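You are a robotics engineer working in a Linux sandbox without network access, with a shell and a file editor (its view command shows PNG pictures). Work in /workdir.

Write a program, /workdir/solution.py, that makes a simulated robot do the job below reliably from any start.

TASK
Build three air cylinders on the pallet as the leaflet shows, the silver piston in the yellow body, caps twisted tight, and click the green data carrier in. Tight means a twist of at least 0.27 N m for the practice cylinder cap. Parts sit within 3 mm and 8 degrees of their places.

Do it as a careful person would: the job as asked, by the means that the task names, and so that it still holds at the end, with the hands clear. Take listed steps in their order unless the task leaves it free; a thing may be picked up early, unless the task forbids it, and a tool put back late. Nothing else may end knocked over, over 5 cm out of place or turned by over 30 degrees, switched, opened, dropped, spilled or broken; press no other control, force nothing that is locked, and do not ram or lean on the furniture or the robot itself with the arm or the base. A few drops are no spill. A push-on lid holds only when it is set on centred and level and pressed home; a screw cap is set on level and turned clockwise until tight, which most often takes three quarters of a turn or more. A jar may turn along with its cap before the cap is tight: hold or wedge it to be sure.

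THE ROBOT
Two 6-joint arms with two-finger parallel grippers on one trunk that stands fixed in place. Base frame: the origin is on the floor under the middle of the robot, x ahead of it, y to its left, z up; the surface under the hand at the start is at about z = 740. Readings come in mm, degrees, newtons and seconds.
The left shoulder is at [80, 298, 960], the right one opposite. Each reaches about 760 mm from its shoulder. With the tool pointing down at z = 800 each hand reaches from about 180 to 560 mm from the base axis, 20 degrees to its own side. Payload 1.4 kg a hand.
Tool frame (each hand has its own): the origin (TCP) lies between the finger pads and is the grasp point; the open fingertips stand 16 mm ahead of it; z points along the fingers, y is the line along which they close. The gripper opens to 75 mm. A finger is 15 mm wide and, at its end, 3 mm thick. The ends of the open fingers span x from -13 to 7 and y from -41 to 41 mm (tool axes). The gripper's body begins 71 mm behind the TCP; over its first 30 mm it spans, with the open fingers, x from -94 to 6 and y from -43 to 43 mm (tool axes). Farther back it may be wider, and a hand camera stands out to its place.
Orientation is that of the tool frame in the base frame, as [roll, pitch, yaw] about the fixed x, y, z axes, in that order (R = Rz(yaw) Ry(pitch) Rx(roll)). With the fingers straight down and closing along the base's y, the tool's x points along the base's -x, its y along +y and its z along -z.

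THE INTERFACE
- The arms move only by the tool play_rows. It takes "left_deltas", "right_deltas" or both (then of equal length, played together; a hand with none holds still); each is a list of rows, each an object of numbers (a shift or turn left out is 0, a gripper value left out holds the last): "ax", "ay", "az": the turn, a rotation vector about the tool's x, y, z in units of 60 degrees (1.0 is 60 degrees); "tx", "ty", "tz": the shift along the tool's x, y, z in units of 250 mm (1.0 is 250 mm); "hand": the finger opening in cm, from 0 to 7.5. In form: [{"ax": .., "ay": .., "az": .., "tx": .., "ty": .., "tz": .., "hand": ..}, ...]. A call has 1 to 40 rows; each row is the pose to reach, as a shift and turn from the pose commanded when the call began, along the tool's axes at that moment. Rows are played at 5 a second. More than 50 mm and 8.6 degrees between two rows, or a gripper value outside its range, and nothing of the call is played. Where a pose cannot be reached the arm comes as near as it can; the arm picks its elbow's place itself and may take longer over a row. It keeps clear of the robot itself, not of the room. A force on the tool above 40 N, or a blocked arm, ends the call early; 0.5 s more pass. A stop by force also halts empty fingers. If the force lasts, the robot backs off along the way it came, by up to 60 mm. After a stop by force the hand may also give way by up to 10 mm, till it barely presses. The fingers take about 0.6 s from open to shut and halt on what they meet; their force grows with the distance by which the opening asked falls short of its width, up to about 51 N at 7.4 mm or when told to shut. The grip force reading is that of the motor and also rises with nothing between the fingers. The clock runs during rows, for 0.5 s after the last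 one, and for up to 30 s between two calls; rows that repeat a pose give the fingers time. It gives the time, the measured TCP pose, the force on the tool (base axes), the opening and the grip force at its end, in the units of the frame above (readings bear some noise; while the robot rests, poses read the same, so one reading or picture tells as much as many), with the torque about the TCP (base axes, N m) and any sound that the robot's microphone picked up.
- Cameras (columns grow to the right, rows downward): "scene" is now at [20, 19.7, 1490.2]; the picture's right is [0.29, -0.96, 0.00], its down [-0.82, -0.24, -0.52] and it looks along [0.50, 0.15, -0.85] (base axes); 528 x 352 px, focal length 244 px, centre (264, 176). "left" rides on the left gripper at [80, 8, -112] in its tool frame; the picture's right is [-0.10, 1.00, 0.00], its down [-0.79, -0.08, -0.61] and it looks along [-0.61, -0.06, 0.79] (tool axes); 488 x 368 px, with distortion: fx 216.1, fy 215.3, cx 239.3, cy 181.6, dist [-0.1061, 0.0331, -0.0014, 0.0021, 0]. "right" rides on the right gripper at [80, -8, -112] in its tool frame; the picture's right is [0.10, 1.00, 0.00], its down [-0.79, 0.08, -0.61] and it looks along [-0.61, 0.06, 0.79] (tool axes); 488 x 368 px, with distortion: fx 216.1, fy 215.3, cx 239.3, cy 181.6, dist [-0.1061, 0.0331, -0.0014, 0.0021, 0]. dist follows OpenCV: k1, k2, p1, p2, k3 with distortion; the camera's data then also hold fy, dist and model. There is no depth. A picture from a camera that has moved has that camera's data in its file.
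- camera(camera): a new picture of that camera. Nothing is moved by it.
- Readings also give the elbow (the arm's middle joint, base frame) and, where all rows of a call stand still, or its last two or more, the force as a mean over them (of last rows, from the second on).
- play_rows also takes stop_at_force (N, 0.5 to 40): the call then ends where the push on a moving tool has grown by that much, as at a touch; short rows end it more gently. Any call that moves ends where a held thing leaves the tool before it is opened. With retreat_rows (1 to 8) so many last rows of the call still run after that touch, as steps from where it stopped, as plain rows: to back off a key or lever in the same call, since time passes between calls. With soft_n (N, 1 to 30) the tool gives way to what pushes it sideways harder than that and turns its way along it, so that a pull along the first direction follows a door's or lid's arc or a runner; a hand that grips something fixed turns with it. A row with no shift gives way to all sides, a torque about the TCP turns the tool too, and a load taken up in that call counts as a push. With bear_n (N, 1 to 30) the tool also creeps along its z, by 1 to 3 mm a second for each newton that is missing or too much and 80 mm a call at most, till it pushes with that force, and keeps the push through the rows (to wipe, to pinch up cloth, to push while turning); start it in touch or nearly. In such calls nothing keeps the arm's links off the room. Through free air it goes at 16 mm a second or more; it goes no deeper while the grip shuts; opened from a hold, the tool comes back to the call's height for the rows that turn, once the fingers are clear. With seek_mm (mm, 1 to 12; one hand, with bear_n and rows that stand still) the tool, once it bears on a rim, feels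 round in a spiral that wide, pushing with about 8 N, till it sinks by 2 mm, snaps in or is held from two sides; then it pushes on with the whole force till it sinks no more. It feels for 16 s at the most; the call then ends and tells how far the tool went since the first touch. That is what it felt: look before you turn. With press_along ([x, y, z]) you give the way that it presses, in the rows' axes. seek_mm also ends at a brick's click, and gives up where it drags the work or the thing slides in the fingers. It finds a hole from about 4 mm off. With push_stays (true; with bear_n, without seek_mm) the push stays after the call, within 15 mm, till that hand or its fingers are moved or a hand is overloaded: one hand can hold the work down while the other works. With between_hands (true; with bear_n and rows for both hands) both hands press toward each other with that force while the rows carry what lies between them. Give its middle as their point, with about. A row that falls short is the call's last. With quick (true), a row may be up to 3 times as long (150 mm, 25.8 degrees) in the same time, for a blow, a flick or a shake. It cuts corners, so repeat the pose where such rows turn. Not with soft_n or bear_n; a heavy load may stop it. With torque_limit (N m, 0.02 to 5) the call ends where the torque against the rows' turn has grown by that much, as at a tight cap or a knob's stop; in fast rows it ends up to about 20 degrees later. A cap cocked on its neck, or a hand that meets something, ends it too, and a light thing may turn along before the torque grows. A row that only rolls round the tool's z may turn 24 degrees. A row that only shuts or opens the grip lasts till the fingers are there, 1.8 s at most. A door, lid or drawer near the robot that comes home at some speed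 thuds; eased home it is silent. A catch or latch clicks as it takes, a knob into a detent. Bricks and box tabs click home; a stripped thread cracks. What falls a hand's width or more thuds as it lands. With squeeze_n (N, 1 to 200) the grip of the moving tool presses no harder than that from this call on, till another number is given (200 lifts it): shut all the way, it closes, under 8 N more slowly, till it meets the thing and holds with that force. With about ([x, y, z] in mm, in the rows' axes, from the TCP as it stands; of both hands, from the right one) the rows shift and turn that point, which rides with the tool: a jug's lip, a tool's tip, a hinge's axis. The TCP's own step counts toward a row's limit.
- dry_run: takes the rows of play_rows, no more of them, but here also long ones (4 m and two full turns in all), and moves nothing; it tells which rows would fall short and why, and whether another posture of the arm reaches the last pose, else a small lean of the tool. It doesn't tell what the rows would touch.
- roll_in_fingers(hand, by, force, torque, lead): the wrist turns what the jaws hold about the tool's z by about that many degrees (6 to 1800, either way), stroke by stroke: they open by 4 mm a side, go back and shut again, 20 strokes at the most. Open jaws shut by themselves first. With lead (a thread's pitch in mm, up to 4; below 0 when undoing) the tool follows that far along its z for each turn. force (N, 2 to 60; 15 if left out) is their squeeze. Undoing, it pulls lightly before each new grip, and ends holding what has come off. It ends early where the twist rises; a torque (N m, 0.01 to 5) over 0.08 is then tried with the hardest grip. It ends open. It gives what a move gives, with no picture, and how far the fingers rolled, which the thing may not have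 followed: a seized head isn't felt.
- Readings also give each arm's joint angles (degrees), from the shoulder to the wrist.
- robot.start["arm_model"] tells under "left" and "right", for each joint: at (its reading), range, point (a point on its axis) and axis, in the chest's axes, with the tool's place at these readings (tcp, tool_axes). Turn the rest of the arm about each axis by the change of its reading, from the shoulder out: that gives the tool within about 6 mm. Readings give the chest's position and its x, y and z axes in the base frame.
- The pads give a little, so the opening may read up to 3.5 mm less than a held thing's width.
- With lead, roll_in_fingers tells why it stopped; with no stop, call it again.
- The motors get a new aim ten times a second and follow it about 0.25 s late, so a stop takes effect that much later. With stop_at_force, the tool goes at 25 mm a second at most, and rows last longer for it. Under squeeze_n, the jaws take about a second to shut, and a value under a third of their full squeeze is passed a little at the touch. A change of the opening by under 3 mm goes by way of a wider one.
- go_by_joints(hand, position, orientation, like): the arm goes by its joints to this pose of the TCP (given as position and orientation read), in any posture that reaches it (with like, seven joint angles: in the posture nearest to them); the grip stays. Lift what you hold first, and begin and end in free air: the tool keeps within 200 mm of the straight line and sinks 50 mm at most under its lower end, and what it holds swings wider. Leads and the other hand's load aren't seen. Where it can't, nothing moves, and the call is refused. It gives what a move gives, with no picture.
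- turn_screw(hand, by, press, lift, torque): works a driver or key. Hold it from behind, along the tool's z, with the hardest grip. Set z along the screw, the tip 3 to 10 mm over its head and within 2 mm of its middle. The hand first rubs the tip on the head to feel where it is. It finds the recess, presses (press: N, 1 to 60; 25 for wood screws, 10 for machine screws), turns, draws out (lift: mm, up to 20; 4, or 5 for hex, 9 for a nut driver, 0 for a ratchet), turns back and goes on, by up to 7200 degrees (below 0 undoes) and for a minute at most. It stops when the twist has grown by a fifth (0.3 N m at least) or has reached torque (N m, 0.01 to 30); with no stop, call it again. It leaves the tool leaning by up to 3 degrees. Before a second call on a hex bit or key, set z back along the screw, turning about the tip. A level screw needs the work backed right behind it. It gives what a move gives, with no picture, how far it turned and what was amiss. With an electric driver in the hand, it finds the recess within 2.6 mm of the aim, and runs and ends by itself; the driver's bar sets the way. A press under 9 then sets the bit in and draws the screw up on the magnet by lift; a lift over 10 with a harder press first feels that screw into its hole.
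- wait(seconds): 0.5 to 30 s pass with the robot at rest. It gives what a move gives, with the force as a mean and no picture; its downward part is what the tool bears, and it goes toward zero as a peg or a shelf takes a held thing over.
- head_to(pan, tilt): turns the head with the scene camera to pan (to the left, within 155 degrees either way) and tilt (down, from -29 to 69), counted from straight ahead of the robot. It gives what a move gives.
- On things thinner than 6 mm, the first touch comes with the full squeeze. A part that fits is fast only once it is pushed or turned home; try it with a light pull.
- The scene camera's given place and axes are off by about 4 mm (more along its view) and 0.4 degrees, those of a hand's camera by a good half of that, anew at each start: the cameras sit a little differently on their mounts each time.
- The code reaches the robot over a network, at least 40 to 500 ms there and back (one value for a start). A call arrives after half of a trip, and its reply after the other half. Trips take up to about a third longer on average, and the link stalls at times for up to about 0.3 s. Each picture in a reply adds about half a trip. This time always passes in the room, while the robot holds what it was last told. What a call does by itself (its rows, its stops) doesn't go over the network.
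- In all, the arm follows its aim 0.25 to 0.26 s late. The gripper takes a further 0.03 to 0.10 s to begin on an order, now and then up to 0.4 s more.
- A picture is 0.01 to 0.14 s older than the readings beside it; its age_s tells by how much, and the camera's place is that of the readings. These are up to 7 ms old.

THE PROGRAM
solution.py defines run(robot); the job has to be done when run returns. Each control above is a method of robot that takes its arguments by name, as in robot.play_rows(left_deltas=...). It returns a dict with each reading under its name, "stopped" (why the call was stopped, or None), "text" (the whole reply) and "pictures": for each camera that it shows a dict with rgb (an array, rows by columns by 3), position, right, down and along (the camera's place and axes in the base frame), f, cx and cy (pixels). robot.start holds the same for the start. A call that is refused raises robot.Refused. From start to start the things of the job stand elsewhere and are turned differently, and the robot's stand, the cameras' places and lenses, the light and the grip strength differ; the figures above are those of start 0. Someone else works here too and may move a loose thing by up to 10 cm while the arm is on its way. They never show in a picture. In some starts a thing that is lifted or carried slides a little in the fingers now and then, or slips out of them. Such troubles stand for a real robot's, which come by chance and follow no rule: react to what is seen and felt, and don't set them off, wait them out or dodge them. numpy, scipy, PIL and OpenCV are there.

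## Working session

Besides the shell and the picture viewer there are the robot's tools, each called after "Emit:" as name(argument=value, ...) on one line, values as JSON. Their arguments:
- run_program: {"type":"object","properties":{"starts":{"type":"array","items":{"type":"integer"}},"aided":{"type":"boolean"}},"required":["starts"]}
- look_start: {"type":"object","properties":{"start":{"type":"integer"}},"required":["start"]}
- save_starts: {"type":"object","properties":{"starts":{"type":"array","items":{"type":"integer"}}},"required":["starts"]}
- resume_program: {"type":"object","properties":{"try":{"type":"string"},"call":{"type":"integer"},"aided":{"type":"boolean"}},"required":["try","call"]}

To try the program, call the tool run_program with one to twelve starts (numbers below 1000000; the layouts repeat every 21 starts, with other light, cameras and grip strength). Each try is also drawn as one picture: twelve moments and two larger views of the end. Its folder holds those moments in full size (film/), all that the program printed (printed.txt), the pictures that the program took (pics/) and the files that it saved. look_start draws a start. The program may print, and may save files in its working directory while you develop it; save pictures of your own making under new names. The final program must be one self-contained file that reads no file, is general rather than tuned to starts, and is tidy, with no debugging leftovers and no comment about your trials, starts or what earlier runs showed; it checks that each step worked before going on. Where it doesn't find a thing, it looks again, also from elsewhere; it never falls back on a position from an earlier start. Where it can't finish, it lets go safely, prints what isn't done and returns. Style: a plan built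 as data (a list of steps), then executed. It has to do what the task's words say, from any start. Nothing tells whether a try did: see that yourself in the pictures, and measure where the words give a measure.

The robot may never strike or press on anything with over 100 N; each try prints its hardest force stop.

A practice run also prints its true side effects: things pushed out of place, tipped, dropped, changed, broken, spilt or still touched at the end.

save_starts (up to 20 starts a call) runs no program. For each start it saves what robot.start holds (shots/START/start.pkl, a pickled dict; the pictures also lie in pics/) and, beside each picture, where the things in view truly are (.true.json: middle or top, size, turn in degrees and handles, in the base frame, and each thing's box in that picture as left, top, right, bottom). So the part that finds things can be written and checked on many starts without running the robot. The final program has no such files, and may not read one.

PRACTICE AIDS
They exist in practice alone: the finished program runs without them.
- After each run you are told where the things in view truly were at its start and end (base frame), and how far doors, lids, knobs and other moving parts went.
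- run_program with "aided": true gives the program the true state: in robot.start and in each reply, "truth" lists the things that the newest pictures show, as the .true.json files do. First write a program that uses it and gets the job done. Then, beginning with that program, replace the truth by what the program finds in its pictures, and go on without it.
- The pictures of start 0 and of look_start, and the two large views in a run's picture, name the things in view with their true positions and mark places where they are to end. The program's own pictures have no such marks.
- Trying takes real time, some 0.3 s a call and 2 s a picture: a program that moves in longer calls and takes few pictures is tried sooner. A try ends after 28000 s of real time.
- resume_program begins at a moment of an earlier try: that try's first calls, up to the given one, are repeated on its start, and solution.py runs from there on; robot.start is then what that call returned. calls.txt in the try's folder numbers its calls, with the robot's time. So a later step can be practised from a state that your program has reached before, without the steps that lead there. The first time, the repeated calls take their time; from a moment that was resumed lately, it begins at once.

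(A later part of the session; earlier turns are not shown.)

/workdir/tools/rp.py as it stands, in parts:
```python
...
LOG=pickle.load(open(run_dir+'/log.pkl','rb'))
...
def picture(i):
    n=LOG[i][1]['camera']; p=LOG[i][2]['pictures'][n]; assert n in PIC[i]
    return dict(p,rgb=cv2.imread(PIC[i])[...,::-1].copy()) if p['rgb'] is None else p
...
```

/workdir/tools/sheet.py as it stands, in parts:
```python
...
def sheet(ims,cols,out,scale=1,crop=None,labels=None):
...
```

```bash
cd /workdir && cat src/e_find.py src/f_world.py
```

```text
# ---------------------------------------------------------------- finding things

AREA = (270, 780), (-520, 740)
# Hue, its spread and the least saturation of the coloured parts.
HUES = {"red body": (0, 20, 0.42), "yellow body": (47, 22, 0.42), "carrier": (135, 40, 0.27), "cap": (213, 25, 0.42)}
LYING = [np.array([np.cos(yaw), np.sin(yaw), 0]) for yaw in np.arange(0, 360, 15) * DEG]


def outline(view, thing, points=None):
    """A mask of the pixels that a thing, or a convex set of its points, covers."""
    place, axes, _ = view.relative(thing)
    points = (thing.shape.hull if points is None else points) @ axes.T + place
    points = (points[:, None] + (points - points[:, None]) * np.linspace(0, 0.5, 6)[:, None, None, None]).reshape(-1, 3)
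    points = points[(points[:, 2] > 10) & (norm(points[:, :2]) < 2 * points[:, 2])]
    mask = np.zeros(view.hidden.shape, np.uint8)
    if len(points):
        cv2.fillConvexPoly(mask, cv2.convexHull(np.int32(view.pixels(points) * 16)), 1, shift=4)
    return mask


def widened(mask, pixels):
    return cv2.dilate(mask, cv2.getStructuringElement(cv2.MORPH_ELLIPSE, (2 * pixels + 1,) * 2))


def from_above(view, height, step, covered):
    """A grid of places on a level plane over the table, their pixels, and which of them show."""
    grid = np.stack(np.meshgrid(*(np.arange(*span, step) for span in AREA), [TABLE + height], indexing="ij"), -1)[:, :, 0]
    pixels = view.project(grid)
    return grid, pixels, sample(view.hidden + covered, pixels) < 0.1


def likely_poses(view, shape, covered, count=6, step=3.0):
    """Places and axes at which the level edges of a big thing agree best with the picture."""
    grid, pixels, shows = from_above(view, shape.lip, step, covered)
    image = cv2.GaussianBlur(sample(view.image, pixels), (0, 0), 0.8)
    slope = (np.gradient(image, axis=0) + 1j * np.gradient(image, axis=1)) * shows[..., None]
    fields = slope.mean(2) / (abs(slope.mean(2)) + 0.01), (slope ** 2).mean(2) / ((abs(slope) ** 2).mean(2) + 1e-4)
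    size = 256, 512
    spectra = [np.fft.fft2(cv2.GaussianBlur(f.real, (0, 0), 0.7) + 1j * cv2.GaussianBlur(f.imag, (0, 0), 0.7), size)
               for f in fields]
    edges = shape.edges(1e4 * UP)
    edges = edges[abs(edges.points[:, 2] - shape.lip) < 3]
    signed, peaks = edges.colours.any(1), []
    for yaw in np.arange(0, 360, 3) * DEG:
        points, normals = ((v[:, 0] + 1j * v[:, 1]) * np.exp(1j * yaw) for v in (edges.points, edges.sides))
        total = 0
        for spectrum, weights in zip(spectra, (normals * signed, normals ** 2 * ~signed)):
            pattern = np.zeros(size, complex)
            np.add.at(pattern, (np.rint(points.real / step).astype(int), np.rint(points.imag / step).astype(int)), weights)
            total = total + spectrum * np.fft.fft2(pattern).conj()
        merit = np.fft.ifft2(total).real[:grid.shape[0], :grid.shape[1]]
        peaks.append((merit.max(), grid.reshape(-1, 3)[merit.argmax()] - shape.lip * UP, yaw))
    poses = []
    for _, place, yaw in sorted(peaks, key=lambda peak: -peak[0]):
        if all(norm(place - other) > 15 or abs(wrap(yaw - turn)) > 10 * DEG for other, turn in poses):
            poses.append((place, yaw))
    return [(place, rot(UP * yaw)) for place, yaw in poses[:count]]


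def facing_caps(view, shape, place, axes):
    """A board's axes or their reverse, whichever has more caps on the pegs; caps look like pockets from above."""
    def caps_on(frame):
        flanges = np.array([np.r_[peg, PEG_TOP + 8] for peg in getattr(shape, "pegs", ())]).reshape(-1, 3) + [0, 13, 0]
        return len(flanges) and (sample(view.image, view.project(flanges @ frame.T + place)) @ BLUE > 0.3).sum()
    return max(axes, axes @ rot(UP * np.pi), key=caps_on)


class Spotter:
    """Looks for parts in those pixels of a picture that nothing else accounts for."""
    STEP = 1.5

    def __init__(self, view, covered, busy):
        self.grid, self.pixels, self.shows = from_above(view, 12, self.STEP, covered)
        self.shows &= norm(self.grid - view.pose()[0]) < 430
        self.hue, self.saturation, self.value = np.moveaxis(cv2.cvtColor(view.image, cv2.COLOR_RGB2HSV), -1, 0)
        light = np.log(view.image.mean(2) + 0.03)
        self.detail = sample(cv2.GaussianBlur(abs(light - cv2.GaussianBlur(light, (0, 0), 2)), (0, 0), 1), self.pixels)
        self.plain = self.shows & ~self.under(busy)
        self.grey = ~self.under(widened(np.uint8((self.saturation > 0.45) & (self.value > 0.2) | (view.hidden > 0)), 4))
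        self.pale = self.grey & ~self.under(widened(np.uint8(light < -1.1), 4))
        light, weight = sample(light, self.pixels), np.float32(self.plain)
        around = cv2.GaussianBlur(light * weight, (0, 0), 25) / (cv2.GaussianBlur(weight, (0, 0), 25) + 1e-4)
        self.light = light - (cv2.medianBlur(np.uint8(np.clip(np.where(self.plain, light, around) * 150 + 160, 0, 255)), 41) - 160.0) / 150

    def under(self, mask):
        return sample(mask, self.pixels) > 0

    def account_for(self, mask):
        free = ~self.under(mask)
        self.shows, self.plain, self.grey = self.shows & free, self.plain & free, self.grey & free

    def mean(self, values, radius, where):
        disc = cv2.getStructuringElement(cv2.MORPH_ELLIPSE, (2 * int(radius / self.STEP) + 1,) * 2).astype(np.float32)
        total, count = (cv2.filter2D(np.float32(v), -1, disc / disc.sum()) for v in (values * where, where))
        return total / (count + 0.15) * (count > 0.5)

    def merit(self, name):
        """A map that passes 1 where such a part may be."""
        if name in HUES:
            middle, spread, least = HUES[name]
            coloured = (abs((self.hue - middle + 180) % 360 - 180) < spread) & (self.saturation > least) & (self.value > 0.2)
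            return self.mean(self.under(np.uint8(coloured)), SHAPES[name].radius, self.shows) / 0.35
        if name == "black piston":
            return self.mean(np.maximum(-self.light, 0), 11, self.plain) / 0.55
        if name == "white body":
            return self.mean(np.minimum(self.detail, 0.07) * self.grey, 24, self.shows) / 0.031
        detail, where = np.minimum(self.detail, 0.09), self.plain & self.pale
        return (self.mean(detail, 11, where) - 0.5 * self.mean(detail, 24, where)) / 0.023

    def spots(self, name):
        """The pixels at which such a part may be, with their merits and how shiny they are."""
        merit, where = cv2.GaussianBlur(self.merit(name), (0, 0), 1.5), self.plain & self.pale
        shine = self.mean(self.light, 11, where) / self.mean(self.detail, 11, where).clip(0.01) + 2.4
        while merit.max() > 1:
            at = np.unravel_index(merit.argmax(), merit.shape)
            if self.shows[at]:
                yield self.pixels[at], merit[at], shine[at]
            merit[norm(self.grid - self.grid[at]) < 2 * SHAPES[name].radius + 8] = 0


def coil_merits(view, middle):
    """How well the wires in the picture agree with a spring that stands, or lies in each of the ways LYING."""
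    light = np.log(view.image.mean(2) + 0.03)
    down, right = np.gradient(light - cv2.GaussianBlur(light, (0, 0), 2.5))
    size = np.hypot(right, down) + 1e-6
    grain = cv2.GaussianBlur(np.stack([(right ** 2 - down ** 2) / size, 2 * right * down / size, size], -1), (0, 0), 1.2)
    eye, sight, _ = view.pose()
    coils = Edges.join([ring(z * UP, 9.2, 20, 1, EITHER) for z in np.linspace(-9, 9, 7)])
    shifts = np.mgrid[-4:5:2, -4:5:2].reshape(2, -1, 1).transpose(1, 2, 0) * view.focal / norm(middle - eye)
    merits = []
    for axis in [UP] + LYING:
        pixels, _, normals = coils.in_picture(view, (middle - eye) @ sight, sight.T @ turn_between(UP, axis))
        values, (x, y) = sample(grain, pixels + shifts), normals.T
        merits.append(((values[..., 0] * (x * x - y * y) + values[..., 1] * 2 * x * y) / (values[..., 2] + 0.02)).mean(1).max())
    return np.array(merits)


# ---------------------------------------------------------------- what is where

GREY_PARTS = "spring", "silver piston"
KIT = {"red body": 1, "yellow body": 1, "carrier": 1, "cap": 3, "black piston": 2, "white body": 1, "spring": 3, "silver piston": 1}


class World:
    """The robot's arms and all that it has seen."""

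    def __init__(self, robot):
        self.robot, self.belief = robot, Belief()
        self.belief.put("scene", np.zeros(6), np.r_[4, 4, 4, [0.4 * DEG] * 3])
        self.arms = [Arm(robot, self.belief, name) for name in ("left", "right")]
        self.arms[0].partner, self.arms[1].partner = self.arms[::-1]
        self.fixtures = [Thing(self.belief, name) for name in ("leaflet", "pallet", "piston board", "shell board")]
        self.pallet, self.parts, self.left, self.letdowns = self.fixtures[1], [], dict(KIT), []
        for arm in self.arms:
            view, fingers = View(robot.start["pictures"][arm.name], self.belief, arm), Fingers(arm)
            view.hidden[:] = 0
            fit = match(view, fingers)
            if fit and fit.quality > 0.4:
                adopt(view, fingers, fit)

    @property
    def things(self):
        return [thing for thing in self.fixtures + self.parts if thing.known]

    def loose(self, *names):
        """The parts of some kinds that are neither held nor in their places, the surest first."""
        parts = [part for part in self.parts if part.known and not part.holder and part.seat is None]
        parts = [part for part in parts if part.name in names or not names]
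        return sorted(parts, key=lambda part: (self.failures(part), not part.handled, -part.sightings))

    def failures(self, part):
        """How often it has failed to take such a part from where this one is."""
        return sum(name == part.name and norm(place - part.middle()) < 20 for name, place in self.letdowns)

    def use_up(self, name):
        self.left[name] -= 1
        for part in self.loose(name) if self.left[name] == 0 else ():
            part.name, part.known = "spring", name == "silver piston"

    def cover(self, view, things, margin):
        return sum((widened(outline(view, thing), margin) for thing in things), np.zeros(view.hidden.shape, np.uint8))

    # -- things that are known

    def track(self, view, thing, quality=0.42):
        """Fits a thing where it is believed to be, and tells whether it is there."""
        fit = match(view, thing, self.things)
        there = bool(fit and fit.quality > quality and fit.surprise < 25)
        if there:
            adopt(view, thing, fit)
        return there

    def track_held(self, view, part):
        """Follows a part that may have slid in the fingers, most likely downward."""
        firm = match(view, part, self.things)
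        if firm is None or firm.quality < 0.6 or firm.surprise > 12:
            before, down = self.belief.cov.copy(), np.r_[part.holder.true_pose()[1][2], 0, 0, 0]
            self.belief.loosen(part, np.diag([1.2, 0.2, 1.2, 0, 4 * DEG, 0]) ** 2 + 16 * np.outer(down, down))
            slid = match(view, part, self.things)
            if slid and slid.quality > 0.65 and slid.surprise < 12 and (not firm or firm.surprise > 12 or slid.evidence > 1.4 * firm.evidence):
                adopt(view, part, slid)
                return
            self.belief.cov = before
        if firm and firm.quality > 0.55 and firm.surprise < 12:
            adopt(view, part, firm)

    def track_plates(self, view):
        for plate in self.fixtures[1:]:
            if plate.known and (view.arm is None or norm(view.relative(plate)[0]) < 520):
                fit = match(view, plate, self.things)
                if fit and fit.count > 40 and fit.quality > 0.5 + 10 / fit.count and fit.surprise < 30:
                    adopt(view, plate, fit)
                elif fit and fit.count > 70 and view.arm and view.arm.partner.parked:
                    self.find_fixture(view, plate)

    def look(self, arm, at_load=True):
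        """A new picture from a hand's camera, which first shows where the hand and its load are."""
        picture = self.robot.camera(camera=arm.name)["pictures"][arm.name]
        arm.take_camera(picture)
        view = View(picture, self.belief, arm)
        if arm.held and at_load:
            self.track_held(view, arm.held)
        self.track_plates(view)
        return view

    # -- things that are not

    def find_fixture(self, view, thing):
        """Searches the whole picture for a big thing; it stays as it was unless the find is clear."""
        others = [other for other in self.things if other is not thing and (other.seat is None or thing is not self.pallet)]
        trial, fits, doubt = self.spare(thing.name), [], 4 if isinstance(thing.shape, Plate) else 16
        for place, axes in likely_poses(view, thing.shape, self.cover(view, others, 2)):
            axes = facing_caps(view, thing.shape, place, axes)
            trial.put(place, axes, [doubt, doubt, 0, 0, 0, 2 * DEG])
            fit = match(view, trial, others)
            if fit and fit.count > 90:
                fits.append((fit.quality * fit.count ** 0.25, place, axes, fit))
        trial.known = False
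        fits.sort(key=lambda entry: -entry[0])
        if fits and fits[0][3].quality > 0.55:
            merit, place, axes, fit = fits[0]
            if not any(entry[0] > 0.92 * merit and entry[2][:, 0] @ axes[:, 0] < 0.5 for entry in fits):
                if thing.known and view.arm:
                    view.arm.doubt(0.02)
                thing.put(place, axes, [40, 40, 0.05, 0, 0, 20 * DEG])
                adopt(view, thing, fit)
                for part in self.parts:
                    if part.known and part.seat is not None and not part.holder and thing is self.pallet:
                        part.put(*self.on_pallet(part.seat), [1.5, 1.5, 0.3, 0, 0, 0])

    def on_pallet(self, seat):
        place, axes = self.pallet.pose()
        return place + axes @ seat, axes

    def spare(self, name):
        """A fresh thing, in the room of a forgotten one if there is any."""
        part = next((part for part in self.parts if not part.known), None)
        if part is None:
            self.parts.append(Thing(self.belief, name))
            return self.parts[-1]
        part.__init__(self.belief, name)
        return part

    def support(self, place, name):
        """The height on which a part rests at a place, and the doubt about it."""
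        for plate in self.fixtures[1:]:
            origin, axes = plate.pose()
            spot = ((place - origin) @ axes)[:2]
            if plate.known and (abs(spot) < plate.shape.half).all():
                if name == "cap" and any(norm(spot - peg) < 20 for peg in plate.shape.pegs):
                    return TABLE + PEG_TOP - 4, 0.5
                if any(norm(spot - pocket[:2]) < pocket[2] - SHAPES[name].radius + 10 for pocket in plate.shape.pockets):
                    return TABLE + plate.shape.top - 3.5, 2.0
                return TABLE + plate.shape.top, 0.5
        return TABLE, 0.05

    def rest(self, part, view, pixel, axis):
        """Puts a part where a pixel of its middle shows it, resting with its axis in a given direction."""
        eye, ray = view.pose()[0], view.ray(pixel)
        axes = turn_between(UP, axis) if axis[2] > -0.9 else np.diag([1.0, -1, -1])
        middle = axis * part.shape.top / 2
        height = middle[2] - (part.shape.hull @ axes[2]).min()

        def place_on(level):
            return eye + ray * (level + height - eye[2]) / ray[2]
        for guess in (22, 11, 0):
            level, doubt = self.support(place_on(TABLE + guess), part.name)
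            if abs(level - TABLE - guess) < 7:
                break
        part.put(place_on(level) - middle, axes, [4, 4, doubt, 0, 0, 8 * DEG * norm(axis[:2])])

    def settle(self, part, view, pixel, things):
        """Finds out where and how a part rests that shows at a pixel; tells how well it fits."""
        def tried(axis):
            self.rest(part, view, pixel, axis)
            fit = match(view, part, others)
            if fit is None:
                return 0, pixel, axis
            place, axes, _ = view.relative(part)
            middle = place + fit.twist[:3] + rot(fit.twist[3:]) @ axes[:, 2] * part.shape.top / 2
            return fit.quality * (1 - 0.004 * fit.surprise), view.pixels(middle) if fit.quality > 0.45 else pixel, axis

        others = [thing for thing in things if thing.sightings > 2 or thing.handled or thing in self.fixtures]
        best = tried(([UP] + LYING)[np.argmax(part.coils)] if part.name == "spring" else UP)
        if best[0] < 0.55 and part.name != "spring" and norm(view.relative(part)[0]) < 240:
            droop = UP * (-0.26 if "piston" in part.name else 0)
            other = max((tried(unit(axis + droop)) for axis in LYING[::2]), key=lambda entry: entry[0])
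            best = other if other[0] > best[0] + 0.15 else best
        self.rest(part, view, *best[1:])
        return best[0]

    def busy(self, view):
        """The pixels in which the plates have edges of their own."""
        mask = np.zeros(view.hidden.shape, np.uint8)
        for plate in self.fixtures[1:]:
            if plate.known:
                shape = plate.shape
                face = np.array([(x * (shape.half[0] - 16), y * (shape.half[1] - 16), shape.top) for x in (-1, 1) for y in (-1, 1)])
                mask |= widened(outline(view, plate), 3) & ~outline(view, plate, face)
                marks = [ring(np.array([x, y, shape.top]), r + 3, 16, 1, GREY).points for x, y, r in shape.pockets]
                marks += [np.vstack([ring(np.r_[peg, z], PEG_RADIUS + 5, 12, 1, GREY).points for z in (shape.top, PEG_TOP)])
                          for peg in shape.pegs]
                if shape.label:
                    marks.append(np.array([(x, y, shape.top) for x in shape.label[:2] for y in shape.label[2:]]))
                for points in marks:
                    mask |= widened(outline(view, plate, points), 3)
        return mask

    def sight(self, view, name, pixel, merit, shine, unseen):
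        """Takes in that a part may show at a pixel. Returns the part, new or one of the unseen, if it fits."""
        trial = self.spare(name)
        self.rest(trial, view, pixel, UP)
        weight = (250 / norm(trial.middle() - view.pose()[0])) ** 2
        kin = [part for part in unseen if part.name in (GREY_PARTS if name == "spring" else (name,))
               and norm(part.middle() - trial.middle()) < 10 + 0.8 * part.shape.radius]
        part = kin[0] if kin else trial
        if name == "spring":
            trial.shine = part.shine + weight * np.clip(shine, -1.5, 1.5)
            trial.coils = part.coils + weight * coil_merits(view, trial.middle())
            trial.name = GREY_PARTS[int(trial.shine > 0 and self.left["silver piston"] > 0)]
        quality = self.settle(trial, view, pixel, [thing for thing in self.things if thing is not part])
        trial.known = False
        if quality < (0.35 if name in HUES else 0.45 if name == "spring" else 0.55):
            return None
        part.name, part.shine, part.coils = trial.name, trial.shine, trial.coils
        part.sightings += 1.5 * weight * min(merit, 2) * quality ** 2 * (1 if name == "spring" or stands(trial.axes) else 0.4)
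        part.put(*trial.pose(), self.belief.spread(trial.local_pose()[2]))
        return part

    def observe(self, view):
        """Brings what is known of the loose things in line with a picture; returns the parts seen in it."""
        for thing in self.fixtures[1 if view.arm else 0:]:
            if not thing.known:
                self.find_fixture(view, thing)
        if view.arm is None:
            return []
        taken = [thing for thing in self.things if thing.holder or thing.seat is not None or thing.name == "leaflet"]
        spotter, unseen, seen = Spotter(view, self.cover(view, taken, 5), self.busy(view)), self.loose(), []
        for name in (name for name, count in self.left.items() if count and name != "silver piston"):
            for spot in spotter.spots(name):
                part = self.sight(view, name, *spot, unseen)
                if part:
                    seen.append(part)
                    unseen = [other for other in unseen if other is not part]
                    spotter.account_for(widened(outline(view, part), 5))
        blind = view.hidden + self.cover(view, taken + seen, 0)
        for part in unseen:
            mask, weight = outline(view, part), (250 / norm(part.middle() - view.pose()[0])) ** 2
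            twins = [other for other in seen if norm(part.middle() - other.middle()) < 0.8 * (part.shape.radius + other.shape.radius)]
            if any(other.name == part.name or other.sightings > part.sightings for other in twins):
                part.known = False
            elif mask.any() and weight > 0.4:
                self.belief.loosen(part, [1, 1, 0, 0, 0, 0])
                if part.sure and self.track(view, part, 0.6):
                    seen.append(part)
                elif blind[mask > 0].mean() < 0.1:
                    part.sightings = min(part.sightings, 2.5) - 1.2 * weight
                    part.known = part.sightings > 0
        return seen

    def start_afresh(self):
        """Forgets the loose things and much of what was learnt about the arms."""
        for thing in self.loose() + self.fixtures:
            thing.known = False
        for arm in self.arms:
            arm.doubt(0.3)
```

```bash
cd /workdir && cat src/g_ways.py; cat tools/rp.py; cat tmp/h3.py tmp/h4.py; cat tools/ed.py tools/build.py
```

```text
# ---------------------------------------------------------------- ways to hold a part

TIP = np.array([0.0, 0.0, 17.0])
TILTS = np.arange(-10, 51, 5) * DEG
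OFFSETS = np.arange(-90, 91, 15) * DEG
TILT_RANGE = -30 * DEG, 45 * DEG
RIGHTS_ITSELF = 28 * DEG


def hand_points(opening):
    """Points on the fingers, the gripper's body and the camera, and the room that each wants."""
    sections = [(17, -6, 6, 3), (7, -13, 8, 3.5), (-5, -20, 9, 4), (-22, -32, 10, 9.5), (-40, -45, 11, 15), (-66, -62, 12, 22)]
    fingers = [(x, side * (opening / 2 + y), z) for z, back, front, thickness in sections
               for x in np.linspace(back, front, 4) for y in (0, thickness) for side in (1, -1)]
    blocks = [(x, y, z) for x, z, half in [(x, -71, 46) for x in range(-94, 13, 15)] + [(-94, -101, 46), (-94, -150, 50)]
              + [(45, -100, 37), (70, -100, 37), (97, -99, 37), (111, -117, 37)] for y in np.linspace(-half, half, 7)]
    return np.array(fingers + blocks), np.r_[np.zeros(len(fingers)), np.full(len(blocks), 7.0)]


def tip_for(shape, place, axes, tool):
    """Where the fingertips go to hold a part, standing or lying, when the tool has the given axes."""
    axis, along = axes[:, 2], tool[:, 2]
    middle = place + axis * shape.hold
    if stands(axes):
        return middle + 4 * (along - axis * (along @ axis))
    height = middle[2] - place[2] - (shape.hull @ axes[2]).min()
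    return middle + along * min((height - 3.5 - 6 * norm(along[:2])) / -along[2], 7)


def upright_tilt(axis):
    """The tilt of the hand at which a part stands upright whose axis is given in the tool's axes."""
    return np.arctan2(-axis[0], -axis[2])


@dataclass
class Way:
    """How a hand comes to a part, and how awkward that is."""
    cost: float
    arm: Arm
    yaw: float
    tilt: float
    opening: float

    @property
    def axes(self):
        return tool_axes(self.yaw, self.tilt)


def cheapest(ways):
    return min((way for way in ways if way and way.cost < np.inf), key=lambda way: way.cost, default=None)


def best_way(arm, part, tip_at, tilt, yaws, obstacles):
    """The best of some yaws for a hand whose tips are to be at tip_at(axes); None if none will do.
    The fingers open less where there is little room."""
    frames = np.array([tool_axes(yaw, tilt) for yaw in yaws])
    origins = np.array([tip_at(axes) - axes @ TIP for axes in frames])
    near = [thing for thing in obstacles if isinstance(thing.shape, Leaflet) or norm(thing.pose()[0] - origins[0]) < 320]
    for spare, least, extra in ((22, 2, 0), (11, -1, 6)):
        points, wanted = hand_points(part.shape.width + spare)
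        points = points @ frames.transpose(0, 2, 1) + origins[:, None]
        room = (np.min([points[..., 2] - TABLE] + [thing.gap(points) for thing in near], axis=0) - wanted).min(1)
        costs = (abs(wrap(yaws - arm.heading(origins[0]))) / (40 * DEG) + np.maximum(10 - room, 0) / 2
                 + 0.3 * ((tilt - 8 * DEG) / (12 * DEG)) ** 2 + 0.5 * arm.parked + extra)
        for best in [k for k in np.argsort(costs) if room[k] > least][:5]:
            q, reached = arm.solve(origins[best], frames[best])
            if reached and arm.strain(q) < np.inf:
                q, reached = arm.joints_for(origins[best], frames[best], q)
                if reached and arm.strain(q) < np.inf:
                    return Way(costs[best] + arm.strain(q), arm, yaws[best], tilt, part.shape.width + spare)
    return None


@dataclass
class Seat:
    """The place for a part's foot, in the axes of its host, with the opening's rim above it. The part is aimed
    from a height over the rim and let go of at a depth under it. It leans as it goes in: its low edge enters
    first, and the rim then guides the rest."""
    host: Thing
    spot: np.ndarray
    rim: float
    height: float
    depth: float
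    lean: float

    def outward(self, arm):
        return unit((self.place() - arm.points[0]) * [1, 1, 0])

    def axis(self, arm):
        return UP * np.cos(self.lean) - self.outward(arm) * np.sin(self.lean)

    def place(self, above=0.0):
        place, axes = self.host.pose()
        return place + axes @ self.spot + above * UP


class Planner:
    """Chooses arms, yaws and tilts that reach and keep clear of what the world holds."""

    def __init__(self, world):
        self.world = world

    def obstacles(self, *but):
        return [thing for thing in self.world.things if thing not in but and not thing.holder
                and (thing.sure or thing.sightings > 0.7)]

    def taking(self, arm, part, tilt):
        place, axes = part.pose()
        yaws = arm.heading(place) + OFFSETS if stands(axes) else np.arctan2(axes[1, 2], axes[0, 2]) + np.array([0, np.pi])
        return best_way(arm, part, lambda tool: tip_for(part.shape, place, axes, tool), tilt, yaws, self.obstacles(part))

    def putting(self, arm, part, tilt, seat):
        place = seat.place(seat.rim - seat.depth)
        return best_way(arm, part, lambda tool: tip_for(part.shape, place, np.eye(3), tool), tilt + seat.lean,
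                        arm.heading(place) + OFFSETS, self.obstacles(part, seat.host))

    def setting_down(self, arm, part, tilt):
        """A free spot on the table between the arms, and the way to it."""
        spots = np.mgrid[290:426:15, -180:181:20, TABLE:TABLE + 1].reshape(3, -1).T
        obstacles = self.obstacles(part)
        room = np.min([thing.gap(spots + 3 * UP) for thing in obstacles], axis=0) - part.shape.radius
        wish = (320, 120 * arm.side) if tilt < -15 * DEG else (360, 0)
        costs = np.maximum(55 - room, 0) * 5 + norm(spots[:, :2] - wish)
        for best in [k for k in np.argsort(costs) if room[k] > 20][:25]:
            way = best_way(arm, part, lambda tool: spots[best] + 8 * UP, tilt, arm.heading(spots[best]) + OFFSETS[4:-4], obstacles)
            if way:
                return spots[best], way
        raise Trouble("there is no free spot on the table")

    def toward(self, part, seat):
        """The way to take a part so that it can go straight to its seat, or else be stood up or handed on; or None."""
        arms, axes = self.world.arms, part.pose()[1]
        if stands(axes):
            ways = [way for arm in arms for tilt in TILTS if (way := self.taking(arm, part, tilt))]
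            through = [replace(way, cost=way.cost + 0.7 * onward.cost) for way in ways
                       if (onward := self.putting(way.arm, part, way.tilt, seat))]
            return cheapest(through) or cheapest(ways)
        ways = [way for arm in arms for tilt in np.arange(-30, 46, 5) * DEG if (way := self.taking(arm, part, tilt))]
        return cheapest(way for way in ways if self.rights(part, way.axes.T @ axes[:, 2])) or cheapest(ways)

    @staticmethod
    def rights(part, axis):
        """Whether a part held with this axis can be set down so that it comes to stand."""
        tilts = [upright_tilt(axis * sign) for sign in ((1, -1) if part.name == "spring" else (1,))]
        return any(abs(tilt - np.clip(tilt, *TILT_RANGE)) < RIGHTS_ITSELF for tilt in tilts)
"""replay: python tools/rp.py RUN [hookfile]; runs src (or the run's own copy) against the log"""
import sys,pickle,glob,os
run_dir=glob.glob('/workdir/runs/%s*'%sys.argv[1])[0]
LOG=pickle.load(open(run_dir+'/log.pkl','rb'))
import cv2
_P=sorted(glob.glob(run_dir+'/pics/*.png'),key=lambda f:int(os.path.basename(f).split('_')[0]))[3:]
PIC=dict(zip([i for i,l in enumerate(LOG) if l[0]=='camera'],_P))
def picture(i):
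    n=LOG[i][1]['camera']; p=LOG[i][2]['pictures'][n]; assert n in PIC[i]
    return dict(p,rgb=cv2.imread(PIC[i])[...,::-1].copy()) if p['rgb'] is None else p
own=run_dir+'/solution.py'
src=open(own).read() if os.path.exists(own) and not os.environ.get('NEW') else ''.join(open(f).read() for f in sorted(glob.glob('/workdir/src/*.py')))+open('/workdir/dev/trace.py').read()
os.chdir('/workdir/tmp'); REPLAY=1
exec(compile(src,'solution.py','exec'))
sys.path.insert(0,'/workdir/tools')
from sheet import sheet
class End(BaseException): pass
class Rep:
    class Refused(Exception): pass
    def __init__(s): s.start=LOG[0][2]; s.i=0; s.stop=len(LOG)-1
    def __getattr__(s,name):
        def call(**kw):
            s.i+=1
            if s.i>s.stop or LOG[s.i][0]!=name: print('replay ends at',s.i); raise End()
            r=LOG[s.i][2]
            if isinstance(r,tuple): raise s.Refused(r[1])
            return dict(r,pictures={kw['camera']:picture(s.i)}) if name=='camera' else r
        return call
R=Rep()
def overlay(view,things,others=(),k=3):
    im=cv2.resize(view.rgb,None,fx=k,fy=k,interpolation=cv2.INTER_CUBIC)
    for t in things:
        p,a,_=view.relative(t)
        if p[2]<20: continue
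        e=visible_edges(view,t,p,a,others)
        if len(e.points)==0: continue
        for u in e.in_picture(view,p,a)[0]:
            if sample(view.hidden,u[None])[0]<.1: cv2.circle(im,tuple(int(v) for v in (u+.5)*k),1,(255,0,255),-1)
    return im[::-1,::-1]
def go():
    try: _run(G.setdefault('L',Logged(R)))
    except End: pass
if len(sys.argv)>2: exec(open('/workdir/'+sys.argv[2]).read())
else: go()
S={};ims=[];lab=[]
AT=eval(os.environ['AT'])
def lk(v,w,a): S.update(v=v,w=w)
def ob0(w,v):
    if R.i in AT:
        print('##',R.i,[(p.name,p.middle().round(),round(p.sightings,1),stands(p.pose()[1])) for p in w.loose() if norm(v.relative(p)[0])<300],file=sys.stderr)
        ims.append(overlay(v,w.things,w.things,3)[330:900,430:1100]); lab.append(str(R.i))
def ob(r,w,v):
    if R.i in AT: print('##',R.i,'seen',[(p.name,p.middle().round(),round(p.sightings,1)) for p in r],file=sys.stderr)
wrapm(World,'look',after=lk); wrapm(World,'observe',ob0,ob)
def st(r,w,p,v,px,th):
    if R.i in AT: print('   settle',p.name,p.middle(),round(r,2),fit_(),file=sys.stderr)
wrapm(World,'settle',after=st)
R.stop=max(AT)
import io,contextlib
with contextlib.redirect_stdout(io.StringIO()): go()
sheet(ims,2,'a%s.png'%run_dir[-2:],scale=1,labels=lab)
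S={};ims=[];lab=[]
def lk(v,w,a):
    p=a.held
    if p and p.name in ('black piston','silver piston','spring'):
        im=overlay(v,[p],(),4).copy(); m=cv2.resize(v.hidden,None,fx=4,fy=4,interpolation=cv2.INTER_NEAREST)[::-1,::-1]
        cs,_=cv2.findContours(np.uint8(m>0),cv2.RETR_LIST,cv2.CHAIN_APPROX_NONE); cv2.drawContours(im,cs,-1,(0,255,0),1)
        c=v.pixels(v.relative(p)[0][None])[0]; x,y=int((488-c[0])*4),int((368-c[1])*4)
        S['n']=S.get('n',0)+1 if S.get('p') is p and S.get('nm')==p.name and R.i-S['i']<25 else 0
        S.update(p=p,nm=p.name,i=R.i)
        if S['n'] in (1,2): ims.append(im[y-170:y+90,x-130:x+130]); lab.append('%d'%R.i)
wrapm(World,'look',after=lk)
import io,contextlib
with contextlib.redirect_stdout(io.StringIO()): go()
pickle.dump((ims,lab),open('h4_%s.pkl'%run_dir[-2:],'wb'))
class Ed:
    def __init__(s,name):
        import glob; s.p=glob.glob('/workdir/src/'+name+'*')[0] if '/' not in name else name; s.s=open(s.p).read()
    def rep(s,a,b,n=1):
        assert s.s.count(a)>=1,('missing',a); assert n==0 or s.s.count(a)==n,('count',s.s.count(a),a); s.s=s.s.replace(a,b); return s
    def between(s,a,b,new):
        i=s.s.index(a); j=s.s.index(b,i+1) if b else len(s.s); s.s=s.s[:i]+new+s.s[j:]; return s
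    def save(s): open(s.p,'w').write(s.s)
import sys,glob
src=''.join(open(f).read() for f in sorted(glob.glob('/workdir/src/*.py')))
for extra in sys.argv[1:]:
    src+='\n'+open('/workdir/dev/'+extra+'.py').read()
open('/workdir/solution.py','w').write(src)
compile(src,'solution.py','exec')
```

```bash
cd /workdir && ls runs | tail -12; cat runs/032_start77/trace.txt | cut -c1-220 | tail -60
```

```text
031_start78
031_start79
032_start69
032_start70
032_start72
032_start73
032_start74
032_start75
032_start76
032_start77
032_start78
032_start79
  #571   sink cap at rim [ 0.4 -0.5] from 4.1 to [-1.1 -0.7 -3.5]
  #575   seated [(0.91, 68, 2), (0.91, 68, 3)] true [429.0, 62.0] z[785.0, 797.0] tilt 0 yaw -133.0 est-true [-2.  -3.5  0.1]
#575 set_cap white cpu 106
  #580 take cap [569.6 275.1 767.9] l yaw-3 tilt15 c0.3 lean 0
  #595   held [ 0.7  0.  21.2] w 46.9 q0.71 n85 s1 [-0.   0.6 -0.1] true [568.0, 280.0] z[800.0, 813.0] tilt 1 yaw -95.0 est-true [-1.1 -4.  -0.4]
  #600 carry_to left yaw -29 tilt 14
  #615   sink cap at rim [-0.3  0.1] from 6.2 to [-1.5 -0.2 -3.1]
  #619 NOT tracked white body  none true [503.0, 61.0] z[762.0, 792.0] tilt 0 yaw -83.0 est-true [-2.7 -4.8  0.2]
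  #619   seated [(0.93, 68, 1), (0.93, 68, 3)] true [503.0, 61.0] z[785.0, 797.0] tilt 0 yaw -125.0 est-true [-2.4 -4.7  0.2]
#619 tighten red cpu 110
  #623 take red cylinder [352.4  61.5 779.5] l yaw-39 tilt5 c0.0 lean 0
  #632   held [ 0.7 -0.2 36.6] w 47.0 none true [356.0, 65.0] z[807.0, 838.0] tilt 1 yaw -6.0 est-true [-2.7 -2.8  0. ]
  #647 handed over [ 7.3 -0.   8.4] 47.0
  #654 from above [ 0.5  1.3 31.2] 62.0 true [376.0, 71.0] z[862.0, 921.0] tilt 35 yaw -10.0 est-true [-2.3 -4.  -0.7]
  #663 twist 15:0.04 35:0.06 55:0.05 63:0.06 71:0.23 79:0.34 87:0.32 95:0.70 w 46.6 True
  #672 from above [ 0.9  0.7 20.4] 62.5 true [376.0, 68.0] z[856.0, 915.0] tilt 36 yaw -11.0 est-true [-2.6 -4.7 -1.6]
  #679 carry_to left yaw -39 tilt 5
  #689   sink red cylinder at rim [ 0.3 -1. ] from 5.7 to [ 0. -1. -1.]
  #693   seated [(0.78, 88, 1), (0.81, 88, 3)] true [355.0, 65.0] z[762.0, 792.0] tilt 0 yaw -6.0 est-true [-2.4 -3.6 -0. ]
#693 tighten yellow cpu 116
  #697 take yellow cylinder [426.4  58.8 779.5] l yaw-33 tilt5 c0.0 lean 0
  #711   held [ 2.   0.  35.3] w 47.0 q0.82 n15 s1 [ 0.1  0.1 -0.4] true [427.0, 64.0] z[803.0, 834.0] tilt 1 yaw -63.0 est-true [-2.8 -4.  -0.5]
  #729 handed over [11.2 -0.   8.4] 47.0
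  #741 from above [ 1.3  0.5 31.5] 62.0 true [375.0, 71.0] z[859.0, 923.0] tilt 35 yaw -65.0 est-true [-2.2 -2.9 -0.8]
  #752 twist 15:0.06 35:0.05 55:0.09 63:0.05 71:0.12 79:0.10 87:0.20 95:0.27 103:0.39 111:1.13 w 46.6 True
  #761 from above [ 1.   0.5 19.7] 61.6 true [375.0, 69.0] z[853.0, 918.0] tilt 37 yaw -65.0 est-true [-2.8 -4.9 -1. ]
  #768 carry_to left yaw -33 tilt 5
  #777   sink yellow cylinder at rim [-0.6 -0.3] from 6.1 to [-0.3 -0.3 -4.1]
  #781   seated [(0.79, 87, 1), (0.8, 88, 3)] true [429.0, 63.0] z[762.0, 792.0] tilt 0 yaw -64.0 est-true [-2.4 -4.  -0.1]
#781 tighten white cpu 123
  #785 take white cylinder [500.4  56.2 779.7] l yaw-29 tilt15 c0.3 lean 0
  #806   held [ 4.1  0.1 33.2] w 47.0 none true [500.0, 62.0] z[801.0, 832.0] tilt 1 yaw -83.0 est-true [-1.8 -4.1 -0.2]
  #825 handed over [12.6 -0.   7.9] 46.8
  #831 from above [ 1.2  1.  31. ] 62.0 true [376.0, 72.0] z[860.0, 919.0] tilt 34 yaw -91.0 est-true [-2.4 -3.8 -0.9]
  #840 twist 15:0.09 35:0.17 55:0.05 63:0.07 71:0.17 79:0.33 87:0.39 95:0.82 w 46.7 True
  #849 from above [ 1.5 -0.6 20.5] 61.7 true [377.0, 68.0] z[855.0, 916.0] tilt 36 yaw -92.0 est-true [-2.8 -3.8  0.2]
  #857 carry_to left yaw -29 tilt 15
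  #864   sink white cylinder at rim [-0.3  0.2] from 8.5 to [-1.1  0.1 -2.6]
  #868   seated [(0.87, 88, 2), (0.89, 88, 3)] true [503.0, 61.0] z[762.0, 792.0] tilt 0 yaw -84.0 est-true [-2.2 -4.3 -0.1]
#868 click_carrier cpu 130
  #873 take carrier [570.6  45.6 750. ] l yaw-27 tilt25 c3.0 lean 0
  #895   held [ 0.1  0.  23.3] w 19.0 none true [570.0, 50.0] z[801.0, 821.0] tilt 1 yaw 74.0 est-true [-1.4 -3.5 -0.9]
  #900 carry_to left yaw -84 tilt 25
  #911   sink carrier at rim [0.3 0.1] from 7.9 to [ 0.3 -0.2  0.6]
click_carrier - the carrier does not click
#919 click_carrier cpu 135
  #921 carry_to left yaw -84 tilt 25
  #936   sink carrier at rim [ 0.  -0.3] from 4.4 to [ 0.5 -0.3 -0.4]
click_carrier - the carrier does not click
#944 look_around cpu 136
  #996 survey []
#996 click_carrier cpu 147
  #1000 carry_to left yaw -84 tilt 25
  #1011   sink carrier at rim [ 0.5 -0.1] from 5.0 to [ 1.1 -1.   0.9]
click_carrier - the carrier does not click
#1019 click_carrier cpu 148
  #1021 carry_to left yaw -84 tilt 25
  #1031   sink carrier at rim [ 0.4 -0.3] from 6.7 to [ 0.6 -0.3  1.2]
click_carrier - the carrier does not click
calls 1040 pictures 238 cpu 148
```

```bash
cd /workdir && cat runs/032_start78/trace.txt | cut -c1-220 | tail -80
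```

```text
#245 drop_in silver piston yellow cpu 65
  #249 NOT tracked black piston  none true [540.0, 3.0] z[766.0, 793.0] tilt 0 yaw 161.0 est-true [-164.  -281.2  -25.5]
  #249 NOT tracked spring  none true [384.0, -167.0] z[736.0, 764.0] tilt 90 yaw -91.0 est-true [-7.   1.1  0. ]
  #250 take silver piston [389.9 -34.8 753.5] l yaw-45 tilt10 c0.3 lean 0
  #262   held [ 0.4  0.1 30.1] w 8.3 none true [393.0, -34.0] z[803.0, 831.0] tilt 1 yaw -10.0 est-true [-5.7  0.1 -0.5]
  #266 carry_to left yaw -25 tilt 9
  #272   sink silver piston at rim [0.4 0.5] from 5.7 to [-2.   0.5 -7.2]
  #276   pinch 0.0
#279 drop_in black piston white cpu 68
  #284 take black piston [ 377.3 -278.6  753.5] r yaw+4 tilt30 c3.8 lean 0
  #294   held [ 9.7  0.  29.5] w 8.3 q0.78 n195 s1 [0.4 0.2 0.3] true [382.0, -278.0] z[808.0, 836.0] tilt 0 yaw 126.0 est-true [-5.2  0.2 -1.3]
  #298 carry_to right yaw 44 tilt 29
  #320   sink black piston at rim [ 1.1 -0.3] from 6.0 to [ 7.2 -0.1  0.5]
  #362   sink black piston at rim [2.4 0.6] from 4.6 to [ -1.7   0.5 -11.4]
  #377   pinch 0.0
  #380 find_fixture shell board True [524.2 333.5 740. ]
#380 drop_in spring red cpu 76
  #385 take spring [ 379.9 -166.5  750. ] r yaw+0 tilt35 c5.3 lean 90
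  #387 NOT tracked spring  q0.17 n40 s0 [-0. -0. -0.] true [416.0, -156.0] z[736.0, 764.0] tilt 90 yaw -92.0 est-true [-36.1 -10.7   0. ]
drop_in spring red - the spring is not where it was
#390 drop_in spring red cpu 78
  #392 NOT tracked spring  q0.28 n40 s1 [ 0.7 -0.3 -1. ] true [415.0, -157.0] z[737.0, 763.0] tilt 90 yaw -93.0 est-true [-35.1  -9.7   0. ]
  #397 NOT tracked spring  q0.38 n40 s14 [9.9 7.4 9. ] true [407.0, -93.0] z[740.0, 760.0] tilt 0 yaw 107.0 est-true [-6.6 -0.   0. ]
  #402 NOT tracked cap  none true [567.0, 330.0] z[762.0, 774.0] tilt 0 yaw -89.0 est-true [-6.2 -0.2  0. ]
  #403 take spring [437.  124.4 750. ] l yaw-25 tilt20 c1.5 lean 0
  #413   held [ 4.7 -0.  27.6] w 18.7 q0.83 n70 s2 [-0.6 -0.2  0.2] true [443.0, 125.0] z[807.0, 827.0] tilt 0 yaw -106.0 est-true [-6.5  0.7 -0.2]
  #417 carry_to left yaw -32 tilt 20
  #423   sink spring at rim [ 0.3 -0.3] from 11.6 to [-1.5 -0.3 -7. ]
  #439   pinch 0.0
#442 drop_in spring yellow cpu 84
  #447 NOT tracked spring  q0.42 n40 s10 [ -0.6  -4.2 -12.6] true [415.0, -157.0] z[737.0, 763.0] tilt 90 yaw -93.0 est-true [-5.7  0.7  0. ]
  #454 take spring [400.5 -93.5 750. ] l yaw-19 tilt20 c2.3 lean 0
  #467   held [ 4.4 -0.1 26.2] w 18.7 none true [405.0, -90.0] z[802.0, 823.0] tilt 1 yaw 107.0 est-true [-6.2  0.6  0.1]
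  #471 carry_to left yaw -25 tilt 20
  #481   sink spring at rim [ 0.4 -0.3] from 10.3 to [ 2.5 -0.4  4.7]
  #491   sink spring at rim [1.6 0.1] from 8.8 to [ 4.  -0.1  4.9]
  #497   sink spring at rim [-0.9 -0.2] from 11.8 to [-3.  -0.4 -8.3]
  #513   pinch 0.0
#516 drop_in spring white cpu 90
  #521 NOT tracked spring  q0.57 n40 s0 [0.8 0.1 0.2] true [415.0, -157.0] z[737.0, 763.0] tilt 90 yaw -93.0 est-true [-6.4 -0.   0. ]
  #526 NOT tracked carrier  none true [443.0, 39.0] z[740.0, 759.0] tilt 0 yaw -81.0 est-true [-6.4 -0.2  0. ]
  #526 NOT tracked cap  none true [566.0, 406.0] z[762.0, 774.0] tilt 0 yaw -89.0 est-true [-6.2 -0.1  0. ]
  #534 NOT tracked cap  none true [567.0, 330.0] z[762.0, 774.0] tilt 0 yaw -89.0 est-true [-5.9  1.   0. ]
  #540 NOT tracked cap  none true [569.0, 254.0] z[762.0, 774.0] tilt 0 yaw -89.0 est-true [-5.5 -1.5  0. ]
  #547 NOT tracked spring  q0.60 n40 s0 [-0.5  0.5  1.6] true [415.0, -157.0] z[737.0, 763.0] tilt 90 yaw -93.0 est-true [-6.4  0.3  0. ]
  #551 NOT tracked carrier  none true [443.0, 39.0] z[740.0, 759.0] tilt 0 yaw -81.0 est-true [-6.8 -0.3  0. ]
  #556 take spring [ 403.2 -157.5  749.7] r yaw+11 tilt35 c5.1 lean 90
drop_in spring white - the right arm stopped in row 4 (right hand): the force on the tool passed its limit at 40 N (the readings are from after the stop); the commanded pose is now the measured one
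#561 drop_in spring white cpu 101
  #563 NOT tracked spring  q0.48 n40 s5 [ 2.4  0.1 -0.3] true [413.0, -158.0] z[737.0, 764.0] tilt 90 yaw -94.0 est-true [-9.8  0.6 -0.3]
  #571 NOT tracked carrier  none true [443.0, 39.0] z[740.0, 759.0] tilt 0 yaw -81.0 est-true [-6.6 -0.1  0. ]
  #581 NOT tracked carrier  none true [443.0, 39.0] z[740.0, 759.0] tilt 0 yaw -81.0 est-true [-6.3 -0.3  0. ]
  #588 NOT tracked carrier  none true [443.0, 39.0] z[740.0, 759.0] tilt 0 yaw -81.0 est-true [-6.4 -0.5  0. ]
  #591 NOT tracked carrier  none true [443.0, 39.0] z[740.0, 759.0] tilt 0 yaw -81.0 est-true [-6.4 -0.5  0. ]
  #591 NOT tracked spring  q0.49 n40 s5 [-3.  -1.2 -2.9] true [413.0, -158.0] z[737.0, 764.0] tilt 90 yaw -94.0 est-true [-6.6 -0.2 -0.3]
  #598 NOT tracked carrier  none true [443.0, 39.0] z[740.0, 759.0] tilt 0 yaw -81.0 est-true [-6.4 -0.5  0. ]
  #601 NOT tracked carrier  none true [443.0, 39.0] z[740.0, 759.0] tilt 0 yaw -81.0 est-true [-6.4 -0.5  0. ]
  #601 NOT tracked spring  q0.43 n40 s1 [-1.7 -0.1  0. ] true [413.0, -158.0] z[737.0, 764.0] tilt 90 yaw -94.0 est-true [-6.4 -0.1 -0.3]
drop_in spring white - no spring could be taken
#603 look_around cpu 115
  #615 NOT tracked cap  none true [567.0, 330.0] z[762.0, 774.0] tilt 0 yaw -89.0 est-true [-5.7 -0.2  0. ]
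  #643 NOT tracked carrier  none true [443.0, 39.0] z[740.0, 759.0] tilt 0 yaw -81.0 est-true [-6.4 -0.   0. ]
  #655 survey [('carrier', (437, 39), 8.1), ('cap', (559, 406), 8.1), ('cap', (561, 330), 7.9), ('cap', (562, 254), 7.4), ('spring', (407, -158), 3.7, 'LYING'), ('spring', (390, -80), 0.4, 'LYING'), ('spring', (363, -62)
#655 drop_in spring white cpu 136
  #658 NOT tracked spring  q0.53 n40 s6 [-0.1 -3.1 -9.5] true [413.0, -158.0] z[737.0, 764.0] tilt 90 yaw -94.0 est-true [-6.3  0.1  0. ]
  #660 heard thud, thud
  #672 NOT tracked carrier  none true [443.0, 39.0] z[740.0, 759.0] tilt 0 yaw -81.0 est-true [-6.3 -0.3  0. ]
  #679 NOT tracked carrier  none true [443.0, 39.0] z[740.0, 759.0] tilt 0 yaw -81.0 est-true [-6.2 -0.1  0. ]
  #686 NOT tracked carrier  none true [443.0, 39.0] z[740.0, 759.0] tilt 0 yaw -81.0 est-true [-6.2 -0.2  0. ]
  #693 NOT tracked carrier  none true [443.0, 39.0] z[740.0, 759.0] tilt 0 yaw -81.0 est-true [-6.4 -0.6  0. ]
drop_in spring white - no spring could be taken
#695 drop_in spring white cpu 145
  #702 NOT tracked cap  none true [569.0, 254.0] z[762.0, 774.0] tilt 0 yaw -89.0 est-true [-7.  -0.3  0. ]
  #705 NOT tracked cap  none true [567.0, 330.0] z[762.0, 774.0] tilt 0 yaw -89.0 est-true [-5.7  0.1  0. ]
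  #722 NOT tracked carrier  none true [443.0, 39.0] z[740.0, 759.0] tilt 0 yaw -81.0 est-true [-6.3 -0.6  0. ]
  #730 NOT tracked carrier  none true [443.0, 39.0] z[740.0, 759.0] tilt 0 yaw -81.0 est-true [-6.2 -0.5  0. ]
  #738 NOT tracked carrier  none true [443.0, 39.0] z[740.0, 759.0] tilt 0 yaw -81.0 est-true [-6.1 -0.4  0. ]
  #746 NOT tracked carrier  none true [443.0, 39.0] z[740.0, 759.0] tilt 0 yaw -81.0 est-true [-6. -0.  0.]
drop_in spring white - no spring could be taken
calls 756 pictures 167 cpu 159
```

```bash
cd /workdir && ls runs/032_start78 runs/032_start78/film; sed -n '555,562p;655,662p' runs/032_start78/calls.txt | cut -c1-400
```

```text
runs/032_start78:
calls.txt
film
film.png
log.pkl
pics
printed.txt
q.pkl
solution.py
trace.txt

runs/032_start78/film:
00_0s.png
01_46s.png
02_88s.png
03_151s.png
04_237s.png
05_370s.png
06_513s.png
07_710s.png
08_881s.png
09_1089s.png
10_1235s.png
11_1465s.png
555 1061.5 s camera
556 1064.5 s play_rows
557 1066.3 s play_rows
558 1072.5 s play_rows
559 1074.5 s play_rows
560 1076.0 s play_rows
561 1077.2 s go_by_joints
562 1079.2 s play_rows
655 1264.6 s camera
656 1269.7 s play_rows
657 1271.2 s play_rows
658 1271.7 s camera
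659 1274.1 s play_rows
660 1277.5 s play_rows
661 1278.9 s play_rows
662 1279.5 s camera
```

```bash
cd /workdir && cat tools/sheet.py; cat > tmp/p1.py <<'E'
AT=eval(os.environ['AT'])
ims=[];lab=[]
for i in AT:
    while LOG[i][0]!='camera': i-=1
    im=picture(i)['rgb']
    if LOG[i][1]['camera']!='scene': im=im[::-1,::-1]
    ims.append(cv2.resize(im,None,fx=1.5,fy=1.5,interpolation=cv2.INTER_CUBIC)); lab.append('%d %s'%(i,LOG[i][1]['camera']))
sheet(ims,2,'p.png',scale=1,labels=lab)
E
export OPENBLAS_NUM_THREADS=1; AT=[554,556,558,563,658,664] python tools/rp.py 032_start78 tmp/p1.py
```

```text
import sys,pickle,numpy as np,cv2
from PIL import Image
def sheet(ims,cols,out,scale=1,crop=None,labels=None):
    o=[]
    for i,im in enumerate(ims):
        if crop: im=im[crop[1]:crop[3],crop[0]:crop[2]]
        im=cv2.resize(np.ascontiguousarray(im),None,fx=scale,fy=scale,interpolation=cv2.INTER_CUBIC)
        if labels: cv2.putText(im,str(labels[i]),(3,16),0,0.55,(255,255,0),1,cv2.LINE_AA)
        o.append(im)
    h=max(i.shape[0] for i in o); w=max(i.shape[1] for i in o); rows=-(-len(o)//cols)
    W=np.zeros((rows*h,cols*w,3),np.uint8)
    for i,im in enumerate(o): W[(i//cols)*h:(i//cols)*h+im.shape[0],(i%cols)*w:(i%cols)*w+im.shape[1]]=im
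    Image.fromarray(W).save(out)
def rgb(r): return list(r['pictures'].values())[0]['rgb']
```

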